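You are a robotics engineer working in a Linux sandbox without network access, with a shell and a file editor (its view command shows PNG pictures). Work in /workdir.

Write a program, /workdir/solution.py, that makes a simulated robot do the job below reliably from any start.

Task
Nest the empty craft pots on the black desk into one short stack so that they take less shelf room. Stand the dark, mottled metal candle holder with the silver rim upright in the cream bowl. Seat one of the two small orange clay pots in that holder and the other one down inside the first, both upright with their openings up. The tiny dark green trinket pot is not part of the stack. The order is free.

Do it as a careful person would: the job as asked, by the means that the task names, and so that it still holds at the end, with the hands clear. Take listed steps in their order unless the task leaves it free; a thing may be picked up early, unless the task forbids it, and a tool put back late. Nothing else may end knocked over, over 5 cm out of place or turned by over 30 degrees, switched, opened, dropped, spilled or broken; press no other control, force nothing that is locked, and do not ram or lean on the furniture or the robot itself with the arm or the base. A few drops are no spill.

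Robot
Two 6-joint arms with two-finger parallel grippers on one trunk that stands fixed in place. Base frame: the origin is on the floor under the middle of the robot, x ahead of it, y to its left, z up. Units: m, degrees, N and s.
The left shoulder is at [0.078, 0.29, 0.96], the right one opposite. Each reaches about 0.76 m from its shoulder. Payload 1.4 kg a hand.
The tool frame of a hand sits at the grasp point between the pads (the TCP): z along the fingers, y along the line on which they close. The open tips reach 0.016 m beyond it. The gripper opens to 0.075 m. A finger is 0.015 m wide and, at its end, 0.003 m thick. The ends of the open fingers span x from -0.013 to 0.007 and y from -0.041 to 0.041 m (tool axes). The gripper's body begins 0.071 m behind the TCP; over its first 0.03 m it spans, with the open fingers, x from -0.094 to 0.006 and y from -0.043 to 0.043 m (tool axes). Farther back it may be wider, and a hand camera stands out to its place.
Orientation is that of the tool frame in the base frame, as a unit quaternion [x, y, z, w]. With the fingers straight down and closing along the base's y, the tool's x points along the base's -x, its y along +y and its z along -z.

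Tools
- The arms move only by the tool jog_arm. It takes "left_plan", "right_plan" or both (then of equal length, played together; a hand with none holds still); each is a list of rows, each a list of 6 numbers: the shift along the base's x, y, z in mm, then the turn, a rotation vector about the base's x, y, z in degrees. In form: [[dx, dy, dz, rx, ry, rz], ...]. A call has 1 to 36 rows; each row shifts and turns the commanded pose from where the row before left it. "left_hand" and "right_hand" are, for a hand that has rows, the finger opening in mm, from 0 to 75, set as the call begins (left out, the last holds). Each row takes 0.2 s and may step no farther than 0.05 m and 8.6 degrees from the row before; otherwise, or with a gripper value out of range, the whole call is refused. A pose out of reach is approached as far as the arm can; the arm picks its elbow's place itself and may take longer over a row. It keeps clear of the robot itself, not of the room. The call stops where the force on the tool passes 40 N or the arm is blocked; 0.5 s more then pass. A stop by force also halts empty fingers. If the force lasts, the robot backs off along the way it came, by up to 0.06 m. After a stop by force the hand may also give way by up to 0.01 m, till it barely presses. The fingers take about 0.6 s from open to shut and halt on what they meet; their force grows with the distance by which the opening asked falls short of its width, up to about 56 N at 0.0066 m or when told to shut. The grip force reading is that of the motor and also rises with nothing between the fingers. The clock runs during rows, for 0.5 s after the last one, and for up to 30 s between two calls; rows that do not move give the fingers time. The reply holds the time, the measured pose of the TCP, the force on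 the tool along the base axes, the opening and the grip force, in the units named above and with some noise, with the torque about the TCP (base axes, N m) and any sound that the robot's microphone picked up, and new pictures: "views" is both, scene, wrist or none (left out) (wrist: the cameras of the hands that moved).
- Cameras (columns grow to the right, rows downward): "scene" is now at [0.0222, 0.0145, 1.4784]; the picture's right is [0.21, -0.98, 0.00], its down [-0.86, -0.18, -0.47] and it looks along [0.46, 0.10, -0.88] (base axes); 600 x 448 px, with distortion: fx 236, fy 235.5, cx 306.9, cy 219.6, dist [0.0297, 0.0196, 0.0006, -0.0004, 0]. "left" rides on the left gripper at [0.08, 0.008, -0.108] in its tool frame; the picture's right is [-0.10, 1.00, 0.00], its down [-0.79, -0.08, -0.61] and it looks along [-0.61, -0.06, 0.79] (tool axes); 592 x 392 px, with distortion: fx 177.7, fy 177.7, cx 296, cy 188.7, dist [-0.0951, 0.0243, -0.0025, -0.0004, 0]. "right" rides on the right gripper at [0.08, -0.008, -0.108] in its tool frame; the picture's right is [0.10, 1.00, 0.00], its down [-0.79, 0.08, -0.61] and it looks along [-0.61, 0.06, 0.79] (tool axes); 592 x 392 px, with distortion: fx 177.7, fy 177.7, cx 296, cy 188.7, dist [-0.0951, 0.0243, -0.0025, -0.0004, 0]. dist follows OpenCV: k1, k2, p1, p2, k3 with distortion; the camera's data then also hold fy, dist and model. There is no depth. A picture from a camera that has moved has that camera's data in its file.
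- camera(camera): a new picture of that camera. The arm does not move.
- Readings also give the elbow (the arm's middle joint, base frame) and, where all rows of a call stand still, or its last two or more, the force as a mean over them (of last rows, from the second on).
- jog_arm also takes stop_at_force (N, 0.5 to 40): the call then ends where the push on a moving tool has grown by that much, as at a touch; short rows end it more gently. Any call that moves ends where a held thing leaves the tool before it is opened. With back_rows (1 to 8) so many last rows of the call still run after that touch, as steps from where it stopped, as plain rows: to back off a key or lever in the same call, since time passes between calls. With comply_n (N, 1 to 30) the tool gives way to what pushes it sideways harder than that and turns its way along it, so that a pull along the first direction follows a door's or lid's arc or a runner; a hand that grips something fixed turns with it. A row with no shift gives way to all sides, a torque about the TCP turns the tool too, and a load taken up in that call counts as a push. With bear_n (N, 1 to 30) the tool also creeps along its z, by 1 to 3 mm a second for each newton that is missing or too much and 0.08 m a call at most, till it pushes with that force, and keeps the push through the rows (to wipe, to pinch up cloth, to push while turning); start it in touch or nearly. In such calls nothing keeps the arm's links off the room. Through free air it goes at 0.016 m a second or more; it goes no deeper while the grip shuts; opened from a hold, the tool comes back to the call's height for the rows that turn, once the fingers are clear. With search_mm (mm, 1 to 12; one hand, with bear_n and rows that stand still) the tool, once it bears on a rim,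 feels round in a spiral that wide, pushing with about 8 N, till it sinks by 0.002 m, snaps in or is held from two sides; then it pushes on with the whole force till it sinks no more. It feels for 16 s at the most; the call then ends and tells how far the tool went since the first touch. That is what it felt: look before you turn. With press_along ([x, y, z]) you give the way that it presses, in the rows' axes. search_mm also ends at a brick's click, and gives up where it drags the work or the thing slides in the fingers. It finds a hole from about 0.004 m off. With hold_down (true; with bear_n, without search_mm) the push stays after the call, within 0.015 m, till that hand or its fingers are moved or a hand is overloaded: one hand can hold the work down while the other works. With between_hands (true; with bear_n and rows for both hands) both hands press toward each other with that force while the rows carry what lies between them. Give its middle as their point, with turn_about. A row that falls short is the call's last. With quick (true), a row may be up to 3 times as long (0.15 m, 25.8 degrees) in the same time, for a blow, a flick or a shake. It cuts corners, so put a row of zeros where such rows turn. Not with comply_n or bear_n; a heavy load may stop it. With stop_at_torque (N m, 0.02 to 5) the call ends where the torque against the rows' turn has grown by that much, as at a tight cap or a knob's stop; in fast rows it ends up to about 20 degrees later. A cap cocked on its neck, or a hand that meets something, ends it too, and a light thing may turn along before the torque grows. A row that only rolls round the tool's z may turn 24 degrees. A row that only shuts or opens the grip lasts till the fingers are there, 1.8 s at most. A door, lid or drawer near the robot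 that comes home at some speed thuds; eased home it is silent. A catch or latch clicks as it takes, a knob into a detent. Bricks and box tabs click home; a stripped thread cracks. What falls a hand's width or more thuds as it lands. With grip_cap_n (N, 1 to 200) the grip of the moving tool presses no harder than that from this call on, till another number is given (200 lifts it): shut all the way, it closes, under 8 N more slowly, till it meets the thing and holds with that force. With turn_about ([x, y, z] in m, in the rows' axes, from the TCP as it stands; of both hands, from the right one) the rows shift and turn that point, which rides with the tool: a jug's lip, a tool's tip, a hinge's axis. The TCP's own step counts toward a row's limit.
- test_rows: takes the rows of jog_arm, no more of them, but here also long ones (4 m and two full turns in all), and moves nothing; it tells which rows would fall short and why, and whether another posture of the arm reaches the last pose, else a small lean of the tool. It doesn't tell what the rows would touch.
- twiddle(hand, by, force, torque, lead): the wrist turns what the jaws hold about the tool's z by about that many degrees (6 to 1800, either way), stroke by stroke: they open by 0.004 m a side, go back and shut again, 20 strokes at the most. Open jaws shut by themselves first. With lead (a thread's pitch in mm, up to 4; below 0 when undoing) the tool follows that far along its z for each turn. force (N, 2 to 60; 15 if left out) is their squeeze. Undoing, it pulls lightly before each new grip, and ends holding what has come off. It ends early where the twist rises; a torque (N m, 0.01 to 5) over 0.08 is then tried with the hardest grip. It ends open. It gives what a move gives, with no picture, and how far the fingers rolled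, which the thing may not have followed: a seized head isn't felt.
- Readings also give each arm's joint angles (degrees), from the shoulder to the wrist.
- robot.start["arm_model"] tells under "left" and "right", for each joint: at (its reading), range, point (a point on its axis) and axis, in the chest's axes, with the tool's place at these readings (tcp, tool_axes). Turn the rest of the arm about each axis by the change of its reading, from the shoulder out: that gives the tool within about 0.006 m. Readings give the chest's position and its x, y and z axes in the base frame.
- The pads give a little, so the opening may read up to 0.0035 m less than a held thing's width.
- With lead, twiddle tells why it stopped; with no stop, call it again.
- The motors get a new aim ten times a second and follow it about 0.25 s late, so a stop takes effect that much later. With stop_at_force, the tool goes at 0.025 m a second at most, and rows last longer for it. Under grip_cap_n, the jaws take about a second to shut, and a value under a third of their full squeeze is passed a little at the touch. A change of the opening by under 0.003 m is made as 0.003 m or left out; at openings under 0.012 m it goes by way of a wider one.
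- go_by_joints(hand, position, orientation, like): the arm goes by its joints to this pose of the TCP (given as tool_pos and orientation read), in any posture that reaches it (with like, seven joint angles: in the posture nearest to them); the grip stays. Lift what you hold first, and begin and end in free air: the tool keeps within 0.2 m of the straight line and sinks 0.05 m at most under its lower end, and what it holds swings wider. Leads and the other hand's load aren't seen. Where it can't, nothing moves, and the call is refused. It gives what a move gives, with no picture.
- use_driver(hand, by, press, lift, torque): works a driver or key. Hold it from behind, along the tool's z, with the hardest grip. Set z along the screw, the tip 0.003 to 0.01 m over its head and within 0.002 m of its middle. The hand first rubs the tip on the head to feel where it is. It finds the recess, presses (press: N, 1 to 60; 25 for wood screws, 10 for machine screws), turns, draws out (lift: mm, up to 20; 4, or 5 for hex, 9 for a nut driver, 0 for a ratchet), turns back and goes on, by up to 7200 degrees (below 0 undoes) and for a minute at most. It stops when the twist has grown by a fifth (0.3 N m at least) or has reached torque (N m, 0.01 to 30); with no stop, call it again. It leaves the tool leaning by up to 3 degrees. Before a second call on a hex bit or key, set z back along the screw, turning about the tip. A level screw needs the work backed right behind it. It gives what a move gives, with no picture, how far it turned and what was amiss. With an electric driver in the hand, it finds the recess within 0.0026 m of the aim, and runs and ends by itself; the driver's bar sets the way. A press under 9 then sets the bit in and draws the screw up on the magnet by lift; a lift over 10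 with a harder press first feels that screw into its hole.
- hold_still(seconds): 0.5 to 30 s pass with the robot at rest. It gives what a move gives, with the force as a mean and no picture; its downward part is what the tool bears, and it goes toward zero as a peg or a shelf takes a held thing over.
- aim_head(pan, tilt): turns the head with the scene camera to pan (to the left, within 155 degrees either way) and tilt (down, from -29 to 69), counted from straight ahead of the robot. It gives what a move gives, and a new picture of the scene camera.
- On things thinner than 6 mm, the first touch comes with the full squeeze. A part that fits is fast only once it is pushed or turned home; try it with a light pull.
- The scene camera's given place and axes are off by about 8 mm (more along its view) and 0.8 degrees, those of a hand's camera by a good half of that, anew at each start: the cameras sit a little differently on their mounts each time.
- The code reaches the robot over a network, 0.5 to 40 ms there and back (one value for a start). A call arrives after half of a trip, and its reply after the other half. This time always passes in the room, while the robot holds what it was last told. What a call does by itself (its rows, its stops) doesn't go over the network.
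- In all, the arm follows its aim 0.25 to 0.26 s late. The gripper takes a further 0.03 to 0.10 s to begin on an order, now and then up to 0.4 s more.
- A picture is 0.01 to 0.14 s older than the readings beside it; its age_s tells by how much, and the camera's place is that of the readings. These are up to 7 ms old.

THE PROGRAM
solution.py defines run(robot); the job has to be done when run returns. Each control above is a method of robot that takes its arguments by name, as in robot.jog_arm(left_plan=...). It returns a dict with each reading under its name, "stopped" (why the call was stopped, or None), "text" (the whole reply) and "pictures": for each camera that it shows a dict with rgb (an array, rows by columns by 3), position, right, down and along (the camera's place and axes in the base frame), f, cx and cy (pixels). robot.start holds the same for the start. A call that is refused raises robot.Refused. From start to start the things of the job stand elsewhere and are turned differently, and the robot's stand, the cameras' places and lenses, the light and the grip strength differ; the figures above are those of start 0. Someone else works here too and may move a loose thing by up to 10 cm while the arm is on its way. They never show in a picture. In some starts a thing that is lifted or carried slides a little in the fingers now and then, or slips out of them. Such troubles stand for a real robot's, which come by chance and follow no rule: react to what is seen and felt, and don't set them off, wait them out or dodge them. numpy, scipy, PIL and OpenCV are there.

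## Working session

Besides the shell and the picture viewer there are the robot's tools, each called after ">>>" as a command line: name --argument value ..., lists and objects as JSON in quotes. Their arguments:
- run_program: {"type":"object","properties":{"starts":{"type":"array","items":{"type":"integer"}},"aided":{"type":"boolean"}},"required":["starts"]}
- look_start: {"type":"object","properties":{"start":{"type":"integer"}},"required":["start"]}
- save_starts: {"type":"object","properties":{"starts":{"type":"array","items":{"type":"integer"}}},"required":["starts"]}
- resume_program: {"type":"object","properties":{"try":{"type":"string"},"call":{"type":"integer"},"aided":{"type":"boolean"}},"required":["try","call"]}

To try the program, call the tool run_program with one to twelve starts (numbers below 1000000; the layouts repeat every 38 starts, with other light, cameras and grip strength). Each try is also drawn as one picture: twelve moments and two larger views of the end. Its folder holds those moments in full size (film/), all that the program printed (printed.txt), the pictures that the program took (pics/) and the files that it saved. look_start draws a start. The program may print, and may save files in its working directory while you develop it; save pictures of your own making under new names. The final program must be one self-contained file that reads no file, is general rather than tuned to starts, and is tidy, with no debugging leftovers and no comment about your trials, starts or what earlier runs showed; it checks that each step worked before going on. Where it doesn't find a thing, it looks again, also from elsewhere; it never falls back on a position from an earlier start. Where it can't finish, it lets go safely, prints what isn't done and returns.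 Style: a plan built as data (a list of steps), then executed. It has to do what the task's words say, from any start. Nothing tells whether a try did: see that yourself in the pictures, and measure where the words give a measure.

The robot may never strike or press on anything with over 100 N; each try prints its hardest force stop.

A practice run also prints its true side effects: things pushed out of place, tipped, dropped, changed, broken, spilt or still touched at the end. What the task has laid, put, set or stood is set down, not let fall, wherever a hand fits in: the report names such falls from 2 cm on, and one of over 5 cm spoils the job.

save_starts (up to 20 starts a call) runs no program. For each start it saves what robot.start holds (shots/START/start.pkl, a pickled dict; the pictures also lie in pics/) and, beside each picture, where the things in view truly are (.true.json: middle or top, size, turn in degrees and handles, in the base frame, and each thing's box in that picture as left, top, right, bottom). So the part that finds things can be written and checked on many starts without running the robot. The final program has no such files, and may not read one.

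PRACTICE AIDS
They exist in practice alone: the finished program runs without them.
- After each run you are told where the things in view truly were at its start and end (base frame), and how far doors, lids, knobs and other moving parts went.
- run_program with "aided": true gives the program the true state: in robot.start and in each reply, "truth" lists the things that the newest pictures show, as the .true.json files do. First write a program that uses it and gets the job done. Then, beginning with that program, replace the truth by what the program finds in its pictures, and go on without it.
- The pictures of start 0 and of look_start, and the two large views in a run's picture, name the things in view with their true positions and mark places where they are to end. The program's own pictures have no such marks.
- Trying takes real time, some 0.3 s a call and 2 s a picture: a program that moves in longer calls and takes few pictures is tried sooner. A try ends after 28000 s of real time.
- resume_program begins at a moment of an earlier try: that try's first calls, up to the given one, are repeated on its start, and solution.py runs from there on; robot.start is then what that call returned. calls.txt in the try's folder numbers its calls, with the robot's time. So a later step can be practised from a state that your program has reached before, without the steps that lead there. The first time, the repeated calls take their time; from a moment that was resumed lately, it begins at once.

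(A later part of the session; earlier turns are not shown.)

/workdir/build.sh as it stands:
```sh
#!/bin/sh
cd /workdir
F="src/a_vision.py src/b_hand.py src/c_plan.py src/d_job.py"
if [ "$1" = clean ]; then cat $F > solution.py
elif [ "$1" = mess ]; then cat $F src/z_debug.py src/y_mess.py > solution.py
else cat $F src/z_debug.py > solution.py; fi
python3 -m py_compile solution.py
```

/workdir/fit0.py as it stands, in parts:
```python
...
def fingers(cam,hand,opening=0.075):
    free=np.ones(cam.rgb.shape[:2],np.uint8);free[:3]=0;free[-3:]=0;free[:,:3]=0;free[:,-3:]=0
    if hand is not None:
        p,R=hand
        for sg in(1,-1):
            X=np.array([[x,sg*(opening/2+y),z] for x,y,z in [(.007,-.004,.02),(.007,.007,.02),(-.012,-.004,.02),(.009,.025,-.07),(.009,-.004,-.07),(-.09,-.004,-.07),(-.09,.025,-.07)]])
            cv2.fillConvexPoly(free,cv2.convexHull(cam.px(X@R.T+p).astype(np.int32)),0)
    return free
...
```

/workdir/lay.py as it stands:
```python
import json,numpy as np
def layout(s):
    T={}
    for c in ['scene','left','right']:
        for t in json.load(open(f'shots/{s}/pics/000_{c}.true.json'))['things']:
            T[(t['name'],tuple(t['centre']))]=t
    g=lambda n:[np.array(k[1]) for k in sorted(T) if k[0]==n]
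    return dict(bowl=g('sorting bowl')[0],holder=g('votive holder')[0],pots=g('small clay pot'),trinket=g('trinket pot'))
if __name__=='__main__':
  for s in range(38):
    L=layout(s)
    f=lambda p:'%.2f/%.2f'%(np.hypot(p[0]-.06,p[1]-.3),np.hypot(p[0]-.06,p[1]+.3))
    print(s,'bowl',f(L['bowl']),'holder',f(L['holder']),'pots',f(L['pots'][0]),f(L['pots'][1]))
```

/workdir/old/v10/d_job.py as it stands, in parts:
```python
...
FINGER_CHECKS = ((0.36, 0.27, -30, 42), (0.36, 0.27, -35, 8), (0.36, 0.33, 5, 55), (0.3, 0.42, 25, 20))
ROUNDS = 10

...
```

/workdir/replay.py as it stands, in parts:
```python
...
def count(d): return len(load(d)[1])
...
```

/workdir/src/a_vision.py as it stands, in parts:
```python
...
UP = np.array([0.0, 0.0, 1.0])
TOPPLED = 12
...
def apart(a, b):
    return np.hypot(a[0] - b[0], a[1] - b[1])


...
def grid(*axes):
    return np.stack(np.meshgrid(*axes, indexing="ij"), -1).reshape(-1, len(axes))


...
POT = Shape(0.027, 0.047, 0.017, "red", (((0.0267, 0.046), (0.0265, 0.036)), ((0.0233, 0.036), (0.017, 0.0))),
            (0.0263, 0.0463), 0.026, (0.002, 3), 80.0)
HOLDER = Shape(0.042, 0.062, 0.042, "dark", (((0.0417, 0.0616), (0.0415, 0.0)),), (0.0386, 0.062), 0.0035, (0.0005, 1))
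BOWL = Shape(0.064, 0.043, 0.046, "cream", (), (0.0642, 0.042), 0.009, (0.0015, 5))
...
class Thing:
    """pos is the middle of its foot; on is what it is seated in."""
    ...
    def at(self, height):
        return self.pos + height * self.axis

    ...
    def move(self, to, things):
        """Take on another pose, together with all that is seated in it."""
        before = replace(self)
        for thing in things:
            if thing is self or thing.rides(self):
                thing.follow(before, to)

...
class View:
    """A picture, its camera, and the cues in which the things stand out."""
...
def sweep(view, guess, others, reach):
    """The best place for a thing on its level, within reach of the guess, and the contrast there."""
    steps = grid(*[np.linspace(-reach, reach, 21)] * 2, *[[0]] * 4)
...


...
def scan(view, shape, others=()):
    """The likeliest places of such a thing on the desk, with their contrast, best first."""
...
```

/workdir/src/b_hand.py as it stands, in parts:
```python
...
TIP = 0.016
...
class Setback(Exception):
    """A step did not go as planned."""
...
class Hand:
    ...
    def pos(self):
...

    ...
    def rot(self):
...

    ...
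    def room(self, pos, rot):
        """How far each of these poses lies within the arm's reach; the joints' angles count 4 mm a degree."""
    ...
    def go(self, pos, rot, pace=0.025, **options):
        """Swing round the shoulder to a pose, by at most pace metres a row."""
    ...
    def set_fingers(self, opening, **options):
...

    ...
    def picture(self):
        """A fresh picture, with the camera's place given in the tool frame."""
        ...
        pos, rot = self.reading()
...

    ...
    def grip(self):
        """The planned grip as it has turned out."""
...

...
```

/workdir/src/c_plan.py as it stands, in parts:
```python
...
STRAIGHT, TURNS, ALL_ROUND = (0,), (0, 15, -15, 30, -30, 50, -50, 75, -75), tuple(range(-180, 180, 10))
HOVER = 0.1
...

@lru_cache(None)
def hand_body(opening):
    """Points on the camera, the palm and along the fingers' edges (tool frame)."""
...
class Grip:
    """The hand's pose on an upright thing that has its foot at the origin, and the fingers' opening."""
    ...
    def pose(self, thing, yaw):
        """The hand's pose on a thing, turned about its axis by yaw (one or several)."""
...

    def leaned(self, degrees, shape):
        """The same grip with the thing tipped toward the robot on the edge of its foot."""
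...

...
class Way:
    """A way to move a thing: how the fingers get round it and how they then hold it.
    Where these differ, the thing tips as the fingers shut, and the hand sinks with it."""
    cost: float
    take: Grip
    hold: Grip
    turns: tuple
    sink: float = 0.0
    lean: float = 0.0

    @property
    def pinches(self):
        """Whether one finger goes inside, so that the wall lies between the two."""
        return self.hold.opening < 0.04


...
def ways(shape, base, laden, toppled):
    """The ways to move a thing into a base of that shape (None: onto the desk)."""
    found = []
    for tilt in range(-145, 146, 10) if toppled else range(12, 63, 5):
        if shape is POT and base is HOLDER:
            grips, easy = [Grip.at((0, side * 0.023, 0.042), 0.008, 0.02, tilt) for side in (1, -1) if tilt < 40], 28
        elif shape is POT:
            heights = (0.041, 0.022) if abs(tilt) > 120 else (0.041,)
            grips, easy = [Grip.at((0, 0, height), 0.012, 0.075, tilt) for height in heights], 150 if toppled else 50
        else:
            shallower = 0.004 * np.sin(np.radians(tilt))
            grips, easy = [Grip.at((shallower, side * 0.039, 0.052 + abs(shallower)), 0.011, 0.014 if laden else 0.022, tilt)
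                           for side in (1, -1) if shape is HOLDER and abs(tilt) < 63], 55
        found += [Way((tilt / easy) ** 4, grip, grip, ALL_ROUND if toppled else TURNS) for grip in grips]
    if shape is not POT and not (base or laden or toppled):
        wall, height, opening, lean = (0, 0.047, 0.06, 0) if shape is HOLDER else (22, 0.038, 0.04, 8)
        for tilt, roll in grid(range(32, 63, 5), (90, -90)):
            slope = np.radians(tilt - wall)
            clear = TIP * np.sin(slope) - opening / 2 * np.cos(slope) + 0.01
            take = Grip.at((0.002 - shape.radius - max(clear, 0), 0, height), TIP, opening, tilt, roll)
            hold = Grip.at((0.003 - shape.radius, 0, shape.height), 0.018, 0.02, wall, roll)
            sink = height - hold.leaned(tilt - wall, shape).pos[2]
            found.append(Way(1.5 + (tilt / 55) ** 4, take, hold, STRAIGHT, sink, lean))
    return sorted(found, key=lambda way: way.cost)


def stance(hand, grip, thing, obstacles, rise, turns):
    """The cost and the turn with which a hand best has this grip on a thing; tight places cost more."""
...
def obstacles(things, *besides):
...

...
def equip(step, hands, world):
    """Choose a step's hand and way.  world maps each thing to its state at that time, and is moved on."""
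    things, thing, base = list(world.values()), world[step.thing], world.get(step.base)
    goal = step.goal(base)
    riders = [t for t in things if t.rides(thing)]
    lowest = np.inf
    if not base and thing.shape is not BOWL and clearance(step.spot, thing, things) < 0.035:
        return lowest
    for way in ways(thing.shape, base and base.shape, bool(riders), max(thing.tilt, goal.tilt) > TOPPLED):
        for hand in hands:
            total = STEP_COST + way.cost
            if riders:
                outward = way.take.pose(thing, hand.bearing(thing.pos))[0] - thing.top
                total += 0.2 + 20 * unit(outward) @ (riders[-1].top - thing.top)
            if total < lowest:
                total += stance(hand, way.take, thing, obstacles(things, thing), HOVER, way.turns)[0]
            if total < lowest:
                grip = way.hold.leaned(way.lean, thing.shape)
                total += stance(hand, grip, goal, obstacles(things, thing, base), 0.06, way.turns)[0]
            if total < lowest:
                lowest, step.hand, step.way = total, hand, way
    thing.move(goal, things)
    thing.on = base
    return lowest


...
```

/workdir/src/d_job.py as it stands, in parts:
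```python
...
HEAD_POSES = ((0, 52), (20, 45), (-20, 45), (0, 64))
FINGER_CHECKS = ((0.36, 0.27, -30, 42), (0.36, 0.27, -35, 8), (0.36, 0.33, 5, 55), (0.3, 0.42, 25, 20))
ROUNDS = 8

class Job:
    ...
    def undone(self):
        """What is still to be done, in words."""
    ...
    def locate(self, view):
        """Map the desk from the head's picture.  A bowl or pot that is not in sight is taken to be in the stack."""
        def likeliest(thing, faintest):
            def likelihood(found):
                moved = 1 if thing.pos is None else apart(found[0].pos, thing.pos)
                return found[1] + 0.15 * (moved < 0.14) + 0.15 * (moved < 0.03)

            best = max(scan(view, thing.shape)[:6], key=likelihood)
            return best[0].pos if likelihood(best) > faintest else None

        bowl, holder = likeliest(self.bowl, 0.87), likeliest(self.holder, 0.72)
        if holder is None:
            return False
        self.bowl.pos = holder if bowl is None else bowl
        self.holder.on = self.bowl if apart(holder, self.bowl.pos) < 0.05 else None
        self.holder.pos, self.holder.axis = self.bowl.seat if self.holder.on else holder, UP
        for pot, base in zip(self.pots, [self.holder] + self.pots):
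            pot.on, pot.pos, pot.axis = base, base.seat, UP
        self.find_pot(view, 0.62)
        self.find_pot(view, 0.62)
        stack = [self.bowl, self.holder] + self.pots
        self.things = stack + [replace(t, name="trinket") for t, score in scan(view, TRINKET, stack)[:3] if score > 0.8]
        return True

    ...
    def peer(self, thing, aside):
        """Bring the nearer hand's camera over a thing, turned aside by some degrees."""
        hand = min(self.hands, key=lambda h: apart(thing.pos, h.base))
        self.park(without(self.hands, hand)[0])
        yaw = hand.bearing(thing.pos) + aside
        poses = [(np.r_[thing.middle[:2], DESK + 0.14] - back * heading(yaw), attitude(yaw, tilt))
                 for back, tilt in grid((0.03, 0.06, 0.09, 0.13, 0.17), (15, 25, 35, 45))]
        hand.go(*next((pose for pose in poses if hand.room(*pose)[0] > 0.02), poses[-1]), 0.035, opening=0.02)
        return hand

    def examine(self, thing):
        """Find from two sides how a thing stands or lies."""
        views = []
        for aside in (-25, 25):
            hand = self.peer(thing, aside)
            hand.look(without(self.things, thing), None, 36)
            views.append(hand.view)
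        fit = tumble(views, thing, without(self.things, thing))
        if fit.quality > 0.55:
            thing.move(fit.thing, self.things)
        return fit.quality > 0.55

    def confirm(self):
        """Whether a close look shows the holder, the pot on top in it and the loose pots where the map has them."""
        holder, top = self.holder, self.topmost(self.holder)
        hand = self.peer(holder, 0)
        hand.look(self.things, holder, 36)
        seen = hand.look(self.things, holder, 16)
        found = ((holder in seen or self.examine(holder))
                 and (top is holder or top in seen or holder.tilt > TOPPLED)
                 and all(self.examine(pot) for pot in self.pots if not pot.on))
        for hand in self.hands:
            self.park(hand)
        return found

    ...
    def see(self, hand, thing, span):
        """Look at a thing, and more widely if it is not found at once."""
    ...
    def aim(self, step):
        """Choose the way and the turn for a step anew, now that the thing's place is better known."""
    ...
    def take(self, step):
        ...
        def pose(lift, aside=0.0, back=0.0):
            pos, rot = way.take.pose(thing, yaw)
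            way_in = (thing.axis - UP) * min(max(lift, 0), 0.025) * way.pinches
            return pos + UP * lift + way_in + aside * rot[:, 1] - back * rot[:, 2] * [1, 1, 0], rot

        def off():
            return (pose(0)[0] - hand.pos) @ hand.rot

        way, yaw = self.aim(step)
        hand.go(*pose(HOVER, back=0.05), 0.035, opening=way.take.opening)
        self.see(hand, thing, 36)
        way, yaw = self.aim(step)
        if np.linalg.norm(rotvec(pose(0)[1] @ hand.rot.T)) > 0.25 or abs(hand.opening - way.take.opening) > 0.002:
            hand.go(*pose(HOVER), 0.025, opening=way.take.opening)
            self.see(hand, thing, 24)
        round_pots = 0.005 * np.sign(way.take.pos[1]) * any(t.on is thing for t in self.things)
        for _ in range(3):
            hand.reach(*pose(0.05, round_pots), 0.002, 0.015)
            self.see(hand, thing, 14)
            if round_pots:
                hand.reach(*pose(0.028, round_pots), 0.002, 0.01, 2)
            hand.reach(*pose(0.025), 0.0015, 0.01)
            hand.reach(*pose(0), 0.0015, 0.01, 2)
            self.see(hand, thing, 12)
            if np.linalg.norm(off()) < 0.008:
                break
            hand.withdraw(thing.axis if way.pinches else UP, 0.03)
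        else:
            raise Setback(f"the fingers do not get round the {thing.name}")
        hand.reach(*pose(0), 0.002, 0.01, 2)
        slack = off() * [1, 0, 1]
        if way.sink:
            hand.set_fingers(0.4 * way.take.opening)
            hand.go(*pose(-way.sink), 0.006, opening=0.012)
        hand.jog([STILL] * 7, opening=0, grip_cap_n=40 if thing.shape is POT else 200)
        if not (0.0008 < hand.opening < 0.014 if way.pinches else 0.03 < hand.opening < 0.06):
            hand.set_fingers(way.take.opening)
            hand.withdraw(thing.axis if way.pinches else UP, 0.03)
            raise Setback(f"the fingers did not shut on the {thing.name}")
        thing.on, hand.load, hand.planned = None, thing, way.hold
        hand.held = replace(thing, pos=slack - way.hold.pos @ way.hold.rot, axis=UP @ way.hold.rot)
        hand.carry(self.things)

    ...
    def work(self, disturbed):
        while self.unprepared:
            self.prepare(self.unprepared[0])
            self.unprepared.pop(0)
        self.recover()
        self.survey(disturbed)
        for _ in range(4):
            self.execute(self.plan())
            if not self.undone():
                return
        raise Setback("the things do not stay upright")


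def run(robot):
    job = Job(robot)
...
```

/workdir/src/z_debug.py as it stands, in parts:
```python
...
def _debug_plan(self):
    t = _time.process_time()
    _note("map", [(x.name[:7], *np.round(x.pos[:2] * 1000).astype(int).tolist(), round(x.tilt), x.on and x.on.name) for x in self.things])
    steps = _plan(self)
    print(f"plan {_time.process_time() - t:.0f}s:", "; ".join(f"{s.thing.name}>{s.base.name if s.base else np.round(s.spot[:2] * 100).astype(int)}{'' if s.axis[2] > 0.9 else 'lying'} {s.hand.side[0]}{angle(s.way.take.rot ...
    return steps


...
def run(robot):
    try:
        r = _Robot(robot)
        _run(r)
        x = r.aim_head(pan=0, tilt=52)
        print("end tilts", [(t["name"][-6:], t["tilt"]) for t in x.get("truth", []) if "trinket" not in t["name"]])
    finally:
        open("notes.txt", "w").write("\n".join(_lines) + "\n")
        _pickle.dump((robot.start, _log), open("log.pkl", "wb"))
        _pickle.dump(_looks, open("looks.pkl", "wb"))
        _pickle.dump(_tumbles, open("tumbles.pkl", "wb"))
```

```bash
cd /workdir && python3 - <<'E'
import re
def sub(f,a,b,n=1):
    s=open(f).read(); assert s.count(a)>=1,(f,a); assert n==0 or s.count(a)==n,(a,s.count(a)); open(f,'w').write(s.replace(a,b))
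A,B,C,D,Z='src/a_vision.py','src/b_hand.py','src/c_plan.py','src/d_job.py','src/z_debug.py'
sub(C,'''    Where these differ, the thing tips as the fingers shut, and the hand sinks with it."""''',
'''    Where these differ, the hand first hauls the rim toward itself, which tips the wall into the fingers."""''')
sub(C,"    sink: float = 0.0\n","    haul: tuple = ()\n")
sub(C,'''        wall, height, opening, lean = (0, 0.047, 0.06, 0) if shape is HOLDER else (22, 0.038, 0.04, 8)
        for tilt, roll in grid(range(32, 63, 5), (90, -90)):
            slope = np.radians(tilt - wall)
            clear = TIP * np.sin(slope) - opening / 2 * np.cos(slope) + 0.01
            take = Grip.at((0.002 - shape.radius - max(clear, 0), 0, height), TIP, opening, tilt, roll)
            hold = Grip.at((0.003 - shape.radius, 0, shape.height), 0.018, 0.02, wall, roll)
            sink = height - hold.leaned(tilt - wall, shape).pos[2]
            found.append(Way(1.5 + (tilt / 55) ** 4, take, hold, STRAIGHT, sink, lean))
    return sorted(found, key=lambda way: way.cost)
''','''        found += [near_wall_way(shape, tilt, roll) for tilt, roll in grid(range(32, 63, 5), (90, -90))]
    return sorted(found, key=lambda way: way.cost)
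''')
sub(C,'''@lru_cache(None)
def ways(''','''def near_wall_way(shape, tilt, roll):
    """The way to take a far holder or bowl by the wall that faces the robot."""
    flare, height, opening, lean = (0, 0.047, 0.06, 0) if shape is HOLDER else (22, 0.038, 0.04, 8)
    slope, rim = np.radians(tilt - flare), np.array([0.003 - shape.radius, 0, shape.height])
    clear = TIP * np.sin(slope) - opening / 2 * np.cos(slope) + 0.01
    take = Grip.at((0.002 - shape.radius - max(clear, 0), 0, height), TIP, opening, tilt, roll)
    hold = Grip.at(rim, 0.018, 0.02, flare, roll)
    pull = hold.leaned(tilt - flare, shape).pos - [shape.foot * (1 - np.cos(slope)), 0, 0] - take.pos
    on_rim = max(2 * abs((rim - take.pos) @ take.rot[:, 1]) - 0.003, 0.016)
    haul = Grip(take.pos + pull * [0.7, 0, 0.35], take.rot, on_rim), Grip(take.pos + 0.85 * pull, take.rot, 0.013)
    return Way(1.5 + (tilt / 55) ** 4, take, hold, STRAIGHT, haul, lean)


@lru_cache(None)
def ways(''')
sub(C,'''            if total < lowest:
                total += stance(hand, way.take, thing, obstacles(things, thing), HOVER, way.turns)[0]
''','''            for grip in (way.take, *way.haul[-1:]):
                if total < lowest:
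                    total += stance(hand, grip, thing, obstacles(things, thing), HOVER, way.turns)[0]
''')
sub(Z,"s.way.sink","s.way.haul")
sub(Z,'t["tilt"]) for t in x.get','t.get("tilt")) for t in x.get')
sub(D,'''        if way.sink:
            hand.set_fingers(0.4 * way.take.opening)
            hand.go(*pose(-way.sink), 0.006, opening=0.012)
''','''        for grip in way.haul:
            hand.set_fingers(grip.opening)
            hand.go(*grip.pose(thing, yaw), 0.005)
''')
sub(D,'''        def off():
            return (pose(0)[0] - hand.pos) @ hand.rot

''','''        def off():
            return (pose(0)[0] - hand.pos) @ hand.rot

        def watch(span):
            self.see(hand, thing, span)
            if apart(thing.pos, aimed_at) > 0.025:
                raise Setback(f"the {thing.name} has been moved")

''')
sub(D,'''        way, yaw = self.aim(step)
        if np.linalg''','''        (way, yaw), aimed_at = self.aim(step), thing.pos
        if np.linalg''')
sub(D,"            self.see(hand, thing, 24)\n","            watch(24)\n")
sub(D,"            self.see(hand, thing, 14)\n            if round_pots","            watch(14)\n            if round_pots")
sub(D,"            self.see(hand, thing, 12)\n            if np.linalg.norm(off())","            watch(12)\n            if np.linalg.norm(off())")
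sub(D,"ROUNDS = 8","ROUNDS = 10")
sub(D,'''        """Map the desk from the head's picture.  A bowl or pot that is not in sight is taken to be in the stack."""
        def likeliest(thing, faintest):
            def likelihood(found):
                moved = 1 if thing.pos is None else apart(found[0].pos, thing.pos)
                return found[1] + 0.15 * (moved < 0.14) + 0.15 * (moved < 0.03)

            best = max(scan(view, thing.shape)[:6], key=likelihood)
            return best[0].pos if likelihood(best) > faintest else None

        bowl, holder = likeliest(self.bowl, 0.87), likeliest(self.holder, 0.72)
        if holder is None:
            return False
        self.bowl.pos = holder if bowl is None else bowl
        self.holder.on = self.bowl if apart(holder, self.bowl.pos) < 0.05 else None
        self.holder.pos, self.holder.axis = self.bowl.seat if self.holder.on else holder, UP
''','''        """Map the desk from the head's picture.  A pot that is not in sight is taken to be in the holder."""
        def likeliest(thing, finds, faintest):
            def likelihood(found):
                moved = 1 if thing.pos is None else apart(found[0].pos, thing.pos)
                return found[1] + 0.15 * (moved < 0.14) + 0.15 * (moved < 0.03)

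            best = max(finds, key=likelihood)
            return best[0] if likelihood(best) > faintest else None

        holder = likeliest(self.holder, scan(view, HOLDER), 0.72)
        if not holder:
            return False
        beneath, score = sweep(view, replace(holder, shape=BOWL), [holder, Thing("", POT, holder.at(0.04))], 0.025)
        bowl = likeliest(self.bowl, scan(view, BOWL) + [(beneath, score + 0.4)], 0.9)
        if not bowl:
            return False
        self.bowl.pos = bowl.pos
        self.holder.on = self.bowl if apart(holder.pos, bowl.pos) < 0.05 else None
        self.holder.pos, self.holder.axis = self.bowl.seat if self.holder.on else holder.pos, UP
''')
sub(D,'''                 for back, tilt in grid((0.03, 0.06, 0.09, 0.13, 0.17), (15, 25, 35, 45))]
        hand.go(*next((pose for pose in poses if hand.room(*pose)[0] > 0.02), poses[-1]), 0.035, opening=0.02)
''','''                 for back, tilt in grid(np.arange(0.03, 0.35, 0.03), (15, 25, 35, 45))]
        hand.go(*max(poses, key=lambda pose: min(hand.room(*pose)[0], 0.03)), 0.035, opening=0.02)
''')
sub(D,'''        if fit.quality > 0.55:
            thing.move(fit.thing, self.things)
''','''        if fit.quality > 0.55 and fit.thing.tilt > TOPPLED:
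            thing.move(fit.thing, self.things)
''')
sub(D,'''        found = ((holder in seen or self.examine(holder))
''','''        found = ((not holder.on or self.bowl in seen)
                 and (holder in seen or self.examine(holder))
''')
sub(D,'''            if not self.undone():
                return
        raise Setback("the things do not stay upright")
''','''            if not self.undone():
                break
        view = View(self.robot.aim_head(pan=HEAD_POSES[0][0], tilt=HEAD_POSES[0][1])["pictures"]["scene"])
        if self.undone() or not self.locate(view) or self.undone():
            raise Setback("the stack is not in order")
''')
E
./build.sh; cat tplan.py; time python3 tplan.py
```

```text
import pickle,sys,time,numpy as np
exec(''.join(open(f'src/{f}.py').read() for f in ('a_vision','b_hand','c_plan','d_job')))
from lay import layout
class R: pass
def mk(s):
    r=R();r.start=pickle.load(open(f'shots/{s}/start.pkl','rb'))
    j=Job(r);L=layout(s)
    f=lambda p:np.r_[p[:2],DESK]
    j.bowl.pos=f(L['bowl']);j.holder.pos=f(L['holder'])
    for p,q in zip(j.pots,L['pots']):p.pos=f(q)
    j.things=[j.bowl,j.holder]+j.pots+[Thing('trinket',TRINKET,f(t)) for t in L['trinket']]
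    j.spots=j.desk_spots(View(r.start['pictures']['scene']))
    return j
def show(steps): return "; ".join(f"{s.thing.name.split()[-1]}>{s.base.name.split()[-1] if s.base else np.round(s.spot[:2] * 100).astype(int)} {s.hand.side[0]}{angle(s.way.take.rot[:, 2], -UP):.0f}{'N' if s.way.sink else ''}" for s in steps)
if __name__=='__main__':
  for s in (map(int,sys.argv[1:]) if sys.argv[1:] else range(38)):
    j=mk(s)
    t=time.time()
    try: steps=j.plan()
    except Setback as e: print(s,e,len(j.spots)); continue
    print(s,f"{time.time()-t:.0f}s {rehearse(steps,j.hands,j.things):.1f}",show(steps),flush=True)Traceback (most recent call last):
  File "/workdir/tplan.py", line 21, in <module>
    print(s,f"{time.time()-t:.0f}s {rehearse(steps,j.hands,j.things):.1f}",show(steps),flush=True)
                                                                           ~~~~^^^^^^^
  File "/workdir/tplan.py", line 14, in show
    def show(steps): return "; ".join(f"{s.thing.name.split()[-1]}>{s.base.name.split()[-1] if s.base else np.round(s.spot[:2] * 100).astype(int)} {s.hand.side[0]}{angle(s.way.take.rot[:, 2], -UP):.0f}{'N' if s.way.sink else ''}" for s in steps)
                            ~~~~~~~~~^^^^^^^^^^^^^^^^^^^^^^^^^^^^^^^^^^^^^^^^^^^^^^^^^^^^^^^^^^^^^^^^^^^^^^^^^^^^^^^^^^^^^^^^^^^^^^^^^^^^^^^^^^^^^^^^^^^^^^^^^^^^^^^^^^^^^^^^^^^^^^^^^^^^^^^^^^^^^^^^^^^^^^^^^^^^^^^^^^^^^^^^^^^^^^^^^^^^^^^^^^^^^^^^
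  File "/workdir/tplan.py", line 14, in <genexpr>
    def show(steps): return "; ".join(f"{s.thing.name.split()[-1]}>{s.base.name.split()[-1] if s.base else np.round(s.spot[:2] * 100).astype(int)} {s.hand.side[0]}{angle(s.way.take.rot[:, 2], -UP):.0f}{'N' if s.way.sink else ''}" for s in steps)
                                                                                                                                                                                                                 ^^^^^^^^^^
AttributeError: 'Way' object has no attribute 'sink'

real	0m3.786s
user	0m3.874s
sys	0m0.076s
```

```bash
cd /workdir && sed -i 's/s.way.sink/s.way.haul/' tplan.py && (python3 tplan.py $(seq 0 18) > /tmp/p1 & python3 tplan.py $(seq 19 37) > /tmp/p2; wait; cat /tmp/p1 /tmp/p2)
```

```text
0 3s 7.1 holder>[42  6] r52; pot>holder l12; pot>pot r27; holder>bowl l12
1 3s 6.6 holder>[42  4] r32; pot>holder l12; pot>pot r27; holder>bowl l32
2 3s 6.8 pot>holder r17; pot>pot l52; holder>bowl r52
3 11s 12.9 pot>[44  2] r32; holder>[38 12] r62N; pot>holder l12; pot>pot l37; holder>bowl r57
4 9s 9.7 holder>[38  0] r57; pot>holder l12; pot>pot l27; holder>bowl l62
5 2s 7.5 holder>[38 10] r47; pot>holder l12; pot>pot l12; holder>bowl r47
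6 2s 5.4 pot>holder r17; pot>pot r37; holder>bowl r42
7 10s 8.2 pot>[50 20] l17; pot>holder r12; pot>pot r52; holder>bowl r52
8 13s 8.3 pot>holder r17; pot>pot l42; holder>bowl l62
9 3s 5.7 pot>holder l27; pot>pot l27; holder>bowl l32
10 19s 12.8 holder>[38  0] r57N; pot>holder l27; pot>pot l47; holder>bowl l62
11 17s 9.1 holder>[42 12] l52N; pot>holder l12; pot>pot r27; holder>bowl l17
12 19s 12.8 pot>[38 24] r42; holder>[40  2] r57N; pot>holder l12; pot>pot r42; holder>bowl l57
13 6s 8.3 holder>[38 10] r47N; pot>holder l12; pot>pot l12; holder>bowl l27
14 13s 9.6 pot>holder r27; pot>pot l52; holder>bowl l62
15 4s 7.6 holder>[38  6] l52; pot>holder l12; pot>pot l22; holder>bowl l42
16 3s 6.1 pot>holder r22; pot>pot l42; holder>bowl r42
17 2s 6.4 holder>[38 -4] r27; pot>holder l12; pot>pot l12; holder>bowl l32
18 15s 10.2 holder>[38  2] r52N; pot>holder l27; pot>pot r37; holder>bowl l47
19 16s 11.9 holder>[38  0] r57N; pot>holder l22; pot>pot r32; holder>bowl l57
20 3s 6.6 pot>holder r12; pot>pot l52; holder>bowl r47
21 4s 6.9 holder>[38 12] r32; pot>holder l12; pot>pot l12; holder>bowl l47
22 3s 6.4 holder>[ 42 -10] r22; pot>holder r12; pot>pot l22; holder>bowl l27
23 4s 7.0 holder>[38 -6] r12; pot>holder r12; pot>pot l32; holder>bowl r47
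24 4s 7.2 holder>[38 10] r42; pot>holder l12; pot>pot r32; holder>bowl l42
25 4s 7.3 holder>[ 50 -12] r42; pot>holder r12; pot>pot r12; holder>bowl l42
26 4s 6.4 holder>[38  0] r22; pot>holder l12; pot>pot r27; holder>bowl l32
27 4s 6.2 holder>[38 -6] r12; pot>holder l12; pot>pot r12; holder>bowl l17
28 3s 6.7 pot>holder r22; pot>pot r42; holder>bowl l57
29 9s 7.9 holder>[38  0] r37; pot>holder l12; pot>pot r27; holder>bowl l57
30 3s 5.6 pot>holder r12; pot>pot l47; holder>bowl r27
31 11s 8.4 holder>[38  0] r42; pot>holder l12; pot>pot l27; holder>bowl l62
32 5s 7.5 holder>[38  0] r12; pot>holder l12; pot>pot l22; holder>bowl l57
33 28s 13.0 pot>holder r12; pot>pot r52; bowl>[72  6] l47N; holder>bowl l62
34 3s 6.7 pot>holder r12; pot>pot l52; holder>bowl r52
35 14s 11.3 holder>[56 28] l57N; pot>holder l22; pot>pot l32; holder>bowl l62
36 3s 6.4 pot>holder r12; pot>pot r42; holder>bowl r57
37 10s 8.1 holder>[44  0] r32; pot>holder r12; pot>pot l27; holder>bowl l62
```

>>> run_program --starts '[12,17,41,48,49,51,56,32,71,34,35,36]' --aided true

```text
start 12: the program ran to its end; ended at 413 s after 246 calls; force stops 0; side effects: none; picture: runs/015_start12/film.png
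truly, at the start (base frame, m): votive holder middle [0.803, -0.159, 0.771], turned -71.0 degrees; sorting bowl middle [0.706, 0.075, 0.762], turned 103.0 degrees; small clay pot middle [0.66, -0.126, 0.763], turned 97.0 degrees; small clay pot middle [0.598, -0.011, 0.763], turned -139.0 degrees; trinket pot lid middle [0.613, 0.207, 0.781], turned -45.0 degrees; trinket pot middle [0.613, 0.207, 0.757], turned -45.0 degrees
truly, at the end (base frame, m): votive holder middle [0.707, 0.076, 0.78], turned -4.0 degrees; sorting bowl middle [0.706, 0.075, 0.762], turned 103.0 degrees; small clay pot middle [0.707, 0.069, 0.802], turned 154.0 degrees; small clay pot middle [0.708, 0.071, 0.776], turned -100.0 degrees
plan 20s: pot>[46 -6] l42; holder>[38  8] r62N; pot>holder r12; pot>pot r47; holder>bowl l57
Setback: the pot has been moved
tumble0 5s pot q1.05 tilt 0 yaw 0 [526. -95. 764.] truth ([0.511, -0.108, 0.763], 0)
tumble1 5s pot q1.02 tilt 0 yaw 0 [ 672. -108.  764.] truth ([0.66, -0.126, 0.763], 0)
plan 4s: pot>holder r17; pot>pot r47; holder>bowl l52
Done: both pots are nested in the holder, and the holder stands in the bowl.
end tilts [('holder', 3), ('g bowl', 0), ('ay pot', 4), ('ay pot', 3)]

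start 17: the program ran to its end; ended at 254 s after 175 calls; force stops 0; side effects: none; picture: runs/015_start17/film.png
truly, at the start (base frame, m): votive holder middle [0.589, -0.184, 0.771], turned 143.0 degrees; sorting bowl middle [0.544, -0.005, 0.762], turned 119.0 degrees; small clay pot middle [0.358, 0.07, 0.763], turned -3.0 degrees; small clay pot middle [0.498, 0.304, 0.763], turned -177.0 degrees
truly, at the end (base frame, m): votive holder middle [0.544, -0.005, 0.78], turned 153.0 degrees; sorting bowl middle [0.544, -0.005, 0.762], turned 119.0 degrees; small clay pot middle [0.544, -0.011, 0.802], turned -23.0 degrees; small clay pot middle [0.545, -0.011, 0.776], turned 139.0 degrees
plan 4s: holder>[38 -4] r32; pot>holder l12; pot>pot r12; holder>bowl r32
Done: both pots are nested in the holder, and the holder stands in the bowl.
end tilts [('holder', 1), ('g bowl', 0), ('ay pot', 1), ('ay pot', 1)]

start 41: the program ran to its end; ended at 354 s after 209 calls; force stops 0; side effects: none; picture: runs/015_start41/film.png
truly, at the start (base frame, m): votive holder middle [0.82, -0.186, 0.771], turned -154.0 degrees; sorting bowl middle [0.684, 0.0, 0.762], turned 141.0 degrees; small clay pot middle [0.605, -0.155, 0.763], turned -22.0 degrees; small clay pot middle [0.637, 0.137, 0.763], turned -99.0 degrees
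truly, at the end (base frame, m): votive holder middle [0.685, 0.0, 0.78], turned -115.0 degrees; sorting bowl middle [0.684, -0.001, 0.762], turned 141.0 degrees; small clay pot middle [0.69, -0.003, 0.776], turned -7.0 degrees; small clay pot middle [0.689, -0.003, 0.802], turned -114.0 degrees
plan 17s: holder>[44  0] r57N; pot>holder r27; pot>pot l37; holder>bowl r57
Setback: the pot is not where it was
tumble0 6s pot q1.09 tilt 0 yaw 0 [551. 133. 764.] truth ([0.555, 0.134, 0.763], 0)
plan 2s: pot>pot l22; holder>bowl r62
Done: both pots are nested in the holder, and the holder stands in the bowl.
end tilts [('holder', 3), ('g bowl', 0), ('ay pot', 3), ('ay pot', 3)]

start 48: the program ran to its end; ended at 372 s after 220 calls; force stops 0; side effects: none; picture: runs/015_start48/film.png
truly, at the start (base frame, m): votive holder middle [0.767, -0.022, 0.771], turned 58.0 degrees; sorting bowl middle [0.753, 0.193, 0.762], turned 138.0 degrees; small clay pot middle [0.636, 0.021, 0.763], turned 133.0 degrees; small clay pot middle [0.617, 0.223, 0.763], turned -125.0 degrees; trinket pot lid middle [0.617, 0.405, 0.781], turned -45.0 degrees; trinket pot middle [0.617, 0.405, 0.757], turned -45.0 degrees
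truly, at the end (base frame, m): votive holder middle [0.755, 0.196, 0.78], turned 123.0 degrees; sorting bowl middle [0.753, 0.194, 0.762], turned 138.0 degrees; small clay pot middle [0.75, 0.189, 0.802], turned 149.0 degrees; small clay pot middle [0.752, 0.192, 0.775], turned -104.0 degrees; trinket pot lid middle [0.617, 0.405, 0.781], turned -45.0 degrees; trinket pot middle [0.617, 0.405, 0.757], turned -45.0 degrees
plan 24s: holder>[38  2] r62N; pot>holder l27; pot>pot l47; holder>bowl l62
Setback: the pot is not where it was
tumble0 6s pot q1.07 tilt 0 yaw 0 [587. 174. 764.] truth ([0.572, 0.155, 0.763], 0)
tumble1 5s pot q1.10 tilt 0 yaw 0 [646.  38. 764.] truth ([0.636, 0.021, 0.763], 0)
plan 8s: pot>holder l22; pot>pot l47; holder>bowl l62
Done: both pots are nested in the holder, and the holder stands in the bowl.
end tilts [('holder', 7), ('g bowl', 0), ('ay pot', 7), ('ay pot', 7)]

start 49: the program ran to its end; ended at 279 s after 179 calls; force stops 0; side effects: none; picture: runs/015_start49/film.png
truly, at the start (base frame, m): votive holder middle [0.724, -0.008, 0.771], turned 158.0 degrees; sorting bowl middle [0.551, 0.194, 0.762], turned 127.0 degrees; small clay pot middle [0.54, -0.017, 0.763], turned 15.0 degrees; small clay pot middle [0.401, 0.344, 0.763], turned 114.0 degrees; trinket pot lid middle [0.474, 0.488, 0.781], turned -45.0 degrees; trinket pot middle [0.474, 0.488, 0.757], turned -45.0 degrees
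truly, at the end (base frame, m): votive holder middle [0.551, 0.196, 0.78], turned -168.0 degrees; sorting bowl middle [0.551, 0.195, 0.762], turned 127.0 degrees; small clay pot middle [0.551, 0.189, 0.802], turned 46.0 degrees; small clay pot middle [0.552, 0.19, 0.776], turned 115.0 degrees; trinket pot lid middle [0.474, 0.488, 0.781], turned -45.0 degrees; trinket pot middle [0.474, 0.488, 0.757], turned -45.0 degrees
plan 15s: holder>[46 10] l57N; pot>holder l12; pot>pot r32; holder>bowl l22
Done: both pots are nested in the holder, and the holder stands in the bowl.
end tilts [('holder', 3), ('g bowl', 0), ('ay pot', 3), ('ay pot', 3)]

start 51: the program ran to its end; ended at 361 s after 219 calls; force stops 0; side effects: none; picture: runs/015_start51/film.png
truly, at the start (base frame, m): votive holder middle [0.718, -0.04, 0.771], turned -153.0 degrees; sorting bowl middle [0.598, 0.324, 0.762], turned 139.0 degrees; small clay pot middle [0.423, -0.011, 0.763], turned 6.0 degrees; small clay pot middle [0.389, 0.309, 0.763], turned 50.0 degrees; trinket pot lid middle [0.459, 0.432, 0.781], turned -45.0 degrees; trinket pot middle [0.459, 0.432, 0.757], turned -45.0 degrees
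truly, at the end (base frame, m): votive holder middle [0.598, 0.321, 0.78], turned 16.0 degrees; sorting bowl middle [0.598, 0.324, 0.762], turned 139.0 degrees; small clay pot middle [0.608, 0.315, 0.814], turned 148.0 degrees; small clay pot middle [0.609, 0.313, 0.779], turned 148.0 degrees; trinket pot lid middle [0.459, 0.432, 0.781], turned -45.0 degrees; trinket pot middle [0.459, 0.432, 0.757], turned -45.0 degrees
plan 10s: holder>[38 10] r52N; pot>holder l12; pot>pot l12; holder>bowl l27
Setback: the pot is not where it was
tumble0 5s pot q1.08 tilt 0 yaw 0 [334. 309. 764.] truth ([0.323, 0.289, 0.763], 0)
tumble1 5s pot q1.08 tilt 0 yaw 0 [428.   2. 764.] truth ([0.423, -0.011, 0.763], 0)
plan 3s: pot>holder l12; pot>pot l17; holder>bowl l27
Done: both pots are nested in the holder, and the holder stands in the bowl.
end tilts [('holder', 6), ('g bowl', 0), ('ay pot', 20), ('ay pot', 14)]

start 56: the program ran to its end; ended at 646 s after 408 calls; force stops 0; side effects: none; picture: runs/015_start56/film.png
truly, at the start (base frame, m): votive holder middle [0.78, -0.193, 0.771], turned -55.0 degrees; sorting bowl middle [0.676, 0.144, 0.762], turned 44.0 degrees; small clay pot middle [0.605, -0.068, 0.763], turned -28.0 degrees; small clay pot middle [0.528, 0.008, 0.763], turned 67.0 degrees; trinket pot lid middle [0.571, 0.25, 0.781], turned -45.0 degrees; trinket pot middle [0.571, 0.25, 0.757], turned -45.0 degrees
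truly, at the end (base frame, m): votive holder middle [0.678, 0.146, 0.78], turned 9.0 degrees; sorting bowl middle [0.677, 0.145, 0.762], turned 43.0 degrees; small clay pot middle [0.673, 0.141, 0.802], turned 12.0 degrees; small clay pot middle [0.675, 0.143, 0.776], turned 72.0 degrees; trinket pot lid middle [0.571, 0.25, 0.781], turned -45.0 degrees
plan 14s: holder>[38  2] r52N; pot>holder l27; pot>pot r37; holder>bowl l47
Setback: the holder is not where it was
plan 0s: holder>bowl l42
Setback: the holder is not where it was
plan 0s: holder>bowl l42
Setback: the holder is not where it was
plan 0s: holder>bowl l42
Setback: the holder is not where it was
plan 0s: holder>bowl l42
  !! call 284 t=451.5 ['stopped in row 7 (left hand): the held thing left the tool; the commanded pose is now the measured one']
Setback: stopped in row 7 (left hand): the held thing left the tool; the commanded pose is now the measured one
plan 0s: holder>bowl l42
Setback: the holder is not where it was
plan 0s: holder>bowl l42
Setback: the holder is not where it was
plan 0s: holder>bowl l42
Done: both pots are nested in the holder, and the holder stands in the bowl.
end tilts [('holder', 4), ('g bowl', 0), ('ay pot', 5), ('ay pot', 4)]

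start 32: the program ran to its end; ended at 265 s after 187 calls; force stops 0; side effects: none; picture: runs/015_start32/film.png
truly, at the start (base frame, m): votive holder middle [0.446, -0.231, 0.771], turned -39.0 degrees; sorting bowl middle [0.689, 0.024, 0.762], turned 71.0 degrees; small clay pot middle [0.527, 0.078, 0.763], turned 103.0 degrees; small clay pot middle [0.472, 0.195, 0.763], turned -159.0 degrees
truly, at the end (base frame, m): votive holder middle [0.689, 0.024, 0.78], turned 39.0 degrees; sorting bowl middle [0.689, 0.024, 0.762], turned 71.0 degrees; small clay pot middle [0.688, 0.017, 0.802], turned 116.0 degrees; small clay pot middle [0.688, 0.016, 0.776], turned -121.0 degrees
plan 5s: holder>[38  0] r12; pot>holder l12; pot>pot l17; holder>bowl l52
Done: both pots are nested in the holder, and the holder stands in the bowl.
end tilts [('holder', 1), ('g bowl', 0), ('ay pot', 1), ('ay pot', 1)]

start 71: the program ran to its end; ended at 764 s after 266 calls; force stops 0; side effects: none; picture: runs/015_start71/film.png
truly, at the start (base frame, m): votive holder middle [0.525, -0.183, 0.771], turned -71.0 degrees; sorting bowl middle [0.75, 0.047, 0.762], turned 115.0 degrees; small clay pot middle [0.453, -0.009, 0.763], turned -152.0 degrees; small clay pot middle [0.485, 0.197, 0.763], turned 105.0 degrees
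truly, at the end (base frame, m): votive holder middle [0.75, 0.048, 0.78], turned -30.0 degrees; sorting bowl middle [0.747, 0.049, 0.762], turned 115.0 degrees; small clay pot middle [0.752, 0.047, 0.776], turned -119.0 degrees; small clay pot middle [0.749, 0.047, 0.802], turned 112.0 degrees
Setback: no arm can get at everything
tumble0 5s pot q1.05 tilt 0 yaw 0 [490. 195. 764.] truth ([0.485, 0.197, 0.763], 0)
tumble1 6s pot q1.07 tilt 0 yaw 0 [464. -20. 764.] truth ([0.453, -0.009, 0.763], 0)
plan 25s: pot>holder r12; pot>pot r47; bowl>[73  5] l47N; holder>bowl l62
Setback: the pot is not where it was
tumble2 5s pot q1.04 tilt 0 yaw 0 [489. 197. 764.] truth ([0.485, 0.197, 0.763], 0)
tumble3 6s pot q1.06 tilt 0 yaw 0 [ 463. -111.  764.] truth ([0.452, -0.1, 0.763], 0)
Setback: no arm can get at everything
tumble4 6s pot q1.02 tilt 0 yaw 0 [487. 196. 764.] truth ([0.485, 0.197, 0.763], 0)
tumble5 6s pot q1.07 tilt 0 yaw 0 [ 462. -111.  764.] truth ([0.452, -0.1, 0.763], 0)
Setback: no arm can get at everything
tumble6 5s pot q1.03 tilt 0 yaw 0 [485. 195. 764.] truth ([0.485, 0.197, 0.763], 0)
tumble7 6s pot q1.07 tilt 0 yaw 0 [ 461. -111.  764.] truth ([0.452, -0.1, 0.763], 0)
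Setback: no arm can get at everything
tumble8 5s pot q1.04 tilt 0 yaw 0 [486. 195. 764.] truth ([0.485, 0.197, 0.763], 0)
tumble9 5s pot q1.07 tilt 0 yaw 0 [ 463. -111.  764.] truth ([0.452, -0.1, 0.763], 0)
Setback: no arm can get at everything
tumble10 6s pot q1.05 tilt 0 yaw 0 [485. 195. 764.] truth ([0.485, 0.197, 0.763], 0)
tumble11 6s pot q1.08 tilt 0 yaw 0 [ 462. -110.  764.] truth ([0.452, -0.1, 0.763], 0)
Setback: no arm can get at everything
tumble12 6s pot q1.05 tilt 0 yaw 0 [501. 189. 764.] truth ([0.485, 0.197, 0.763], 0)
tumble13 6s pot q1.07 tilt 0 yaw 0 [ 461. -111.  764.] truth ([0.452, -0.1, 0.763], 0)
plan 18s: pot>holder r12; pot>pot r47; holder>bowl l62
Setback: the holder is not seen in its place
plan 1s: 
Done: both pots are nested in the holder, and the holder stands in the bowl.
end tilts [('holder', 7), ('g bowl', 0), ('ay pot', 7), ('ay pot', 5)]

start 34: the program ran to its end; ended at 241 s after 159 calls; force stops 0; side effects: none; picture: runs/015_start34/film.png
truly, at the start (base frame, m): votive holder middle [0.519, -0.178, 0.771], turned 146.0 degrees; sorting bowl middle [0.676, -0.056, 0.762], turned -156.0 degrees; small clay pot middle [0.435, 0.008, 0.763], turned 82.0 degrees; small clay pot middle [0.637, 0.164, 0.763], turned 121.0 degrees
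truly, at the end (base frame, m): votive holder middle [0.678, -0.055, 0.779], turned 161.0 degrees; sorting bowl middle [0.676, -0.056, 0.762], turned -156.0 degrees; small clay pot middle [0.686, -0.058, 0.776], turned 74.0 degrees; small clay pot middle [0.684, -0.06, 0.805], turned 106.0 degrees
plan 5s: pot>holder r17; pot>pot l52; holder>bowl r52
Done: both pots are nested in the holder, and the holder stands in the bowl.
end tilts [('holder', 5), ('g bowl', 0), ('ay pot', 5), ('ay pot', 6)]

start 35: the program ran to its end; ended at 386 s after 271 calls; force stops 0; side effects: none; picture: runs/015_start35/film.png
truly, at the start (base frame, m): votive holder middle [0.656, -0.152, 0.771], turned 53.0 degrees; sorting bowl middle [0.71, 0.034, 0.762], turned 124.0 degrees; small clay pot middle [0.535, 0.085, 0.763], turned 136.0 degrees; small clay pot middle [0.628, 0.185, 0.763], turned 162.0 degrees
truly, at the end (base frame, m): votive holder middle [0.697, -0.048, 0.78], turned 45.0 degrees; sorting bowl middle [0.695, -0.048, 0.762], turned 122.0 degrees; small clay pot middle [0.687, -0.041, 0.802], turned 119.0 degrees
plan 14s: holder>[58 -4] r42; pot>holder r37; pot>pot l42; holder>bowl l62
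Setback: the fingers do not get round the holder
plan 1s: holder>bowl r57
Done: both pots are nested in the holder, and the holder stands in the bowl.
end tilts [('holder', 5), ('g bowl', 0), ('ay pot', 5), ('ay pot', 8)]

start 36: the program ran to its end; ended at 192 s after 130 calls; force stops 0; side effects: none; picture: runs/015_start36/film.png
truly, at the start (base frame, m): votive holder middle [0.501, -0.191, 0.771], turned -9.0 degrees; sorting bowl middle [0.712, -0.118, 0.762], turned 178.0 degrees; small clay pot middle [0.402, 0.027, 0.763], turned 113.0 degrees; small clay pot middle [0.452, 0.165, 0.763], turned 54.0 degrees
truly, at the end (base frame, m): votive holder middle [0.712, -0.118, 0.78], turned -14.0 degrees; sorting bowl middle [0.712, -0.118, 0.762], turned 178.0 degrees; small clay pot middle [0.721, -0.116, 0.776], turned 75.0 degrees; small clay pot middle [0.722, -0.114, 0.802], turned 8.0 degrees
plan 4s: pot>holder r12; pot>pot r42; holder>bowl r57
Done: both pots are nested in the holder, and the holder stands in the bowl.
end tilts [('holder', 2), ('g bowl', 0), ('ay pot', 2), ('ay pot', 6)]
```

```bash
cd /workdir; grep -v '!!' runs/015_start51/notes.txt | sed -n '/^plan 3s/,$p' | sed -e 's/ sh=.*tw=\[[^]]*\]//' -e 's/  */ /g' | cut -c1-220
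```

```text
plan 3s: pot>holder l12; pot>pot l17; holder>bowl l27
== pot holder left [-3. 23. 50.]
L18 c87 l z=0.898 o=20.1 miss=[-4 -1 -8] | pot q0.86 [329 314 0] 0d e[ 6 25 0] 0d n3
L19 c90 l z=0.841 o=20.1 miss=[ 0 -1 -1] | pot q0.92 [329 314 0] 0d e[ 6 25 0] 0d n2
L20 c94 l z=0.789 o=20.1 miss=[ 0 -1 0] | pot q0.87 [328 314 0] 0d e[ 5 25 0] 0d n2
L21 c100 l z=0.864 o=2.4 miss=[3 2 5] | pot* q0.94 [332 319 72] 10d e[ 8 23 -2] 9d n2
L22 c102 l z=0.872 o=2.4 miss=[ 0 -3 -1] | holder q0.00 [375 98 0] 0d e[ 5 16 0] 0d | pot* q0.65 [372 101 83] 5d e[ 0 22 2] 1d n1
L23 c103 l z=0.881 o=2.4 miss=[ 0 -3 -1] | holder q0.57 [374 96 0] 0d e[ 4 14 0] 0d | pot* q0.76 [373 103 93] 5d e[ 1 24 12] 1d n2
L24 c107 l z=0.815 o=1.8 miss=[ 0 -1 0] | holder q0.75 [373 103 0] 0d e[ 3 22 0] 0d | pot* q0.61 [386 90 32] 22d e[ 4 21 7] 5d n2
L25 c116 l z=0.803 o=1.8 miss=[ -3 3 -19] | holder q0.86 [372 104 0] 0d e[ 2 23 0] 0d | pot* q0.95 [363 98 18] 17d e[-1 21 0] 17d n2
L26 c122 l z=0.828 o=1.8 miss=[0 0 0] | holder q0.81 [372 103 0] 0d e[ 2 22 0] 0d | pot* q0.60 [373 102 38] 3d e[ 0 21 0] 3d n2
L27 c130 l z=0.793 o=1.8 miss=[-1 1 -1] | holder q0.74 [372 105 0] 0d e[ 2 24 0] 0d | pot* q1.00 [372 99 4] 1d e[ 1 21 -1] 4d n2
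L28 c134 l z=0.871 o=12.0 miss=[-2 0 -1] | holder q0.87 [375 96 0] 0d e[ 4 15 0] 0d | pot q1.00 [372 93 4] 2d e[ 4 13 0] 0d n3
== pot pot left [-2. 0. 45.]
L29 c136 l z=0.897 o=75.0 miss=[-4 -2 -8] | pot q0.98 [427 3 0] 0d e[ 4 14 0] 0d n1
L30 c140 l z=0.833 o=75.0 miss=[-1 1 0] | pot q1.00 [427 3 0] 0d e[ 4 14 0] 0d n1
L31 c146 l z=0.781 o=75.0 miss=[ 3 -1 4] | pot q0.92 [428 3 0] 0d e[ 5 14 0] 0d n1
L32 c152 l z=0.868 o=49.8 miss=[-1 1 0] | pot* q1.00 [429 2 80] 1d e[ 5 13 0] 0d n1
L33 c154 l z=0.874 o=49.8 miss=[-2 1 -4] | holder q0.83 [376 96 0] 0d e[ 5 15 0] 0d | pot q1.00 [373 93 4] 2d e[ 5 13 0] 0d | pot* q0.93 [365 98 93] 6d e[ 1 19 5] 1d n3
L34 c157 l z=0.846 o=49.5 miss=[ 0 -1 -1] | holder q0.82 [375 96 0] 0d e[ 4 15 0] 0d | pot q0.96 [374 92 4] 2d e[ 6 13 1] 0d | pot* q0.83 [372 93 64] 3d e[ 0 19 4] 8d n3
L35 c167 l z=0.818 o=47.1 miss=[-7 4 -8] | holder q0.77 [370 97 0] 0d e[ 3 16 0] 0d | pot q0.00 [369 93 4] 2d e[ 9 10 -4] 44d | pot* q0.12 [383 88 36] 1d e[ 5 16 -1] 2d n2
L36 c172 l z=0.886 o=57.0 miss=[ 4 -3 5] | holder q0.75 [371 94 0] 0d e[ 3 16 0] 0d | pot q0.00 [385 82 4] 2d e[24 2 -4] 44d | pot q0.84 [385 82 32] 2d e[ 5 13 -6] 3d n2
== holder bowl left [-1. 39. 58.]
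L37 c174 l z=0.898 o=15.3 miss=[1 3 1] | holder q0.72 [371 95 0] 0d e[ 3 17 0] 0d | pot q0.00 [385 84 4] 2d e[25 4 -4] 44d | pot q0.86 [385 84 33] 3d e[ 5 14 -6] 3d n2
L38 c178 l z=0.847 o=15.3 miss=[0 0 1] | holder q0.70 [372 95 0] 0d e[ 4 17 0] 0d | pot q0.00 [386 84 4] 2d e[26 3 -4] 44d | pot q0.88 [386 84 34] 3d e[ 6 14 -4] 3d n2
L39 c185 l z=0.799 o=15.3 miss=[ 0 -1 1] | holder q0.80 [372 92 0] 0d e[ 4 14 0] 0d | pot q0.00 [387 81 4] 2d e[26 1 -4] 44d | pot q0.00 [387 81 34] 3d e[ 7 12 -3] 4d n1
L40 c192 l z=0.860 o=2.1 miss=[1 0 2] | holder* q0.61 [372 91 65] 3d e[-1 18 5] 3d n1
L41 c194 l z=0.872 o=1.8 miss=[ 0 6 -7] | bowl q1.00 [608 343 0] 0d e[10 19 -1] 0d | holder* q0.80 [622 336 67] 13d e[10 16 9] 5d n2
L42 c200 l z=0.846 o=1.8 miss=[ 0 -1 -1] | bowl q1.00 [607 343 0] 0d e[ 9 19 -1] 0d | holder* q0.63 [612 342 42] 3d e[10 22 6] 9d n2
L43 c210 l z=0.819 o=1.8 miss=[-1 1 -4] | bowl q0.98 [607 341 0] 0d e[ 9 17 -1] 0d | holder* q0.78 [608 342 14] 0d e[ 9 21 5] 7d n2
L44 c216 l z=0.882 o=12.0 miss=[0 0 0] | bowl q1.00 [606 341 0] 0d e[ 8 17 -1] 0d | holder q0.84 [607 339 6] 3d e[ 9 20 -3] 6d | pot q0.00 [621 334 11] 5d e[11 23 -5] 14d | pot q0.73 [621 334 45] 2d e[13 18 -6] 20d n3
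Done: both pots are nested in the holder, and the holder stands in the bowl.
end tilts [('holder', 6), ('g bowl', 0), ('ay pot', 20), ('ay pot', 14)]
```

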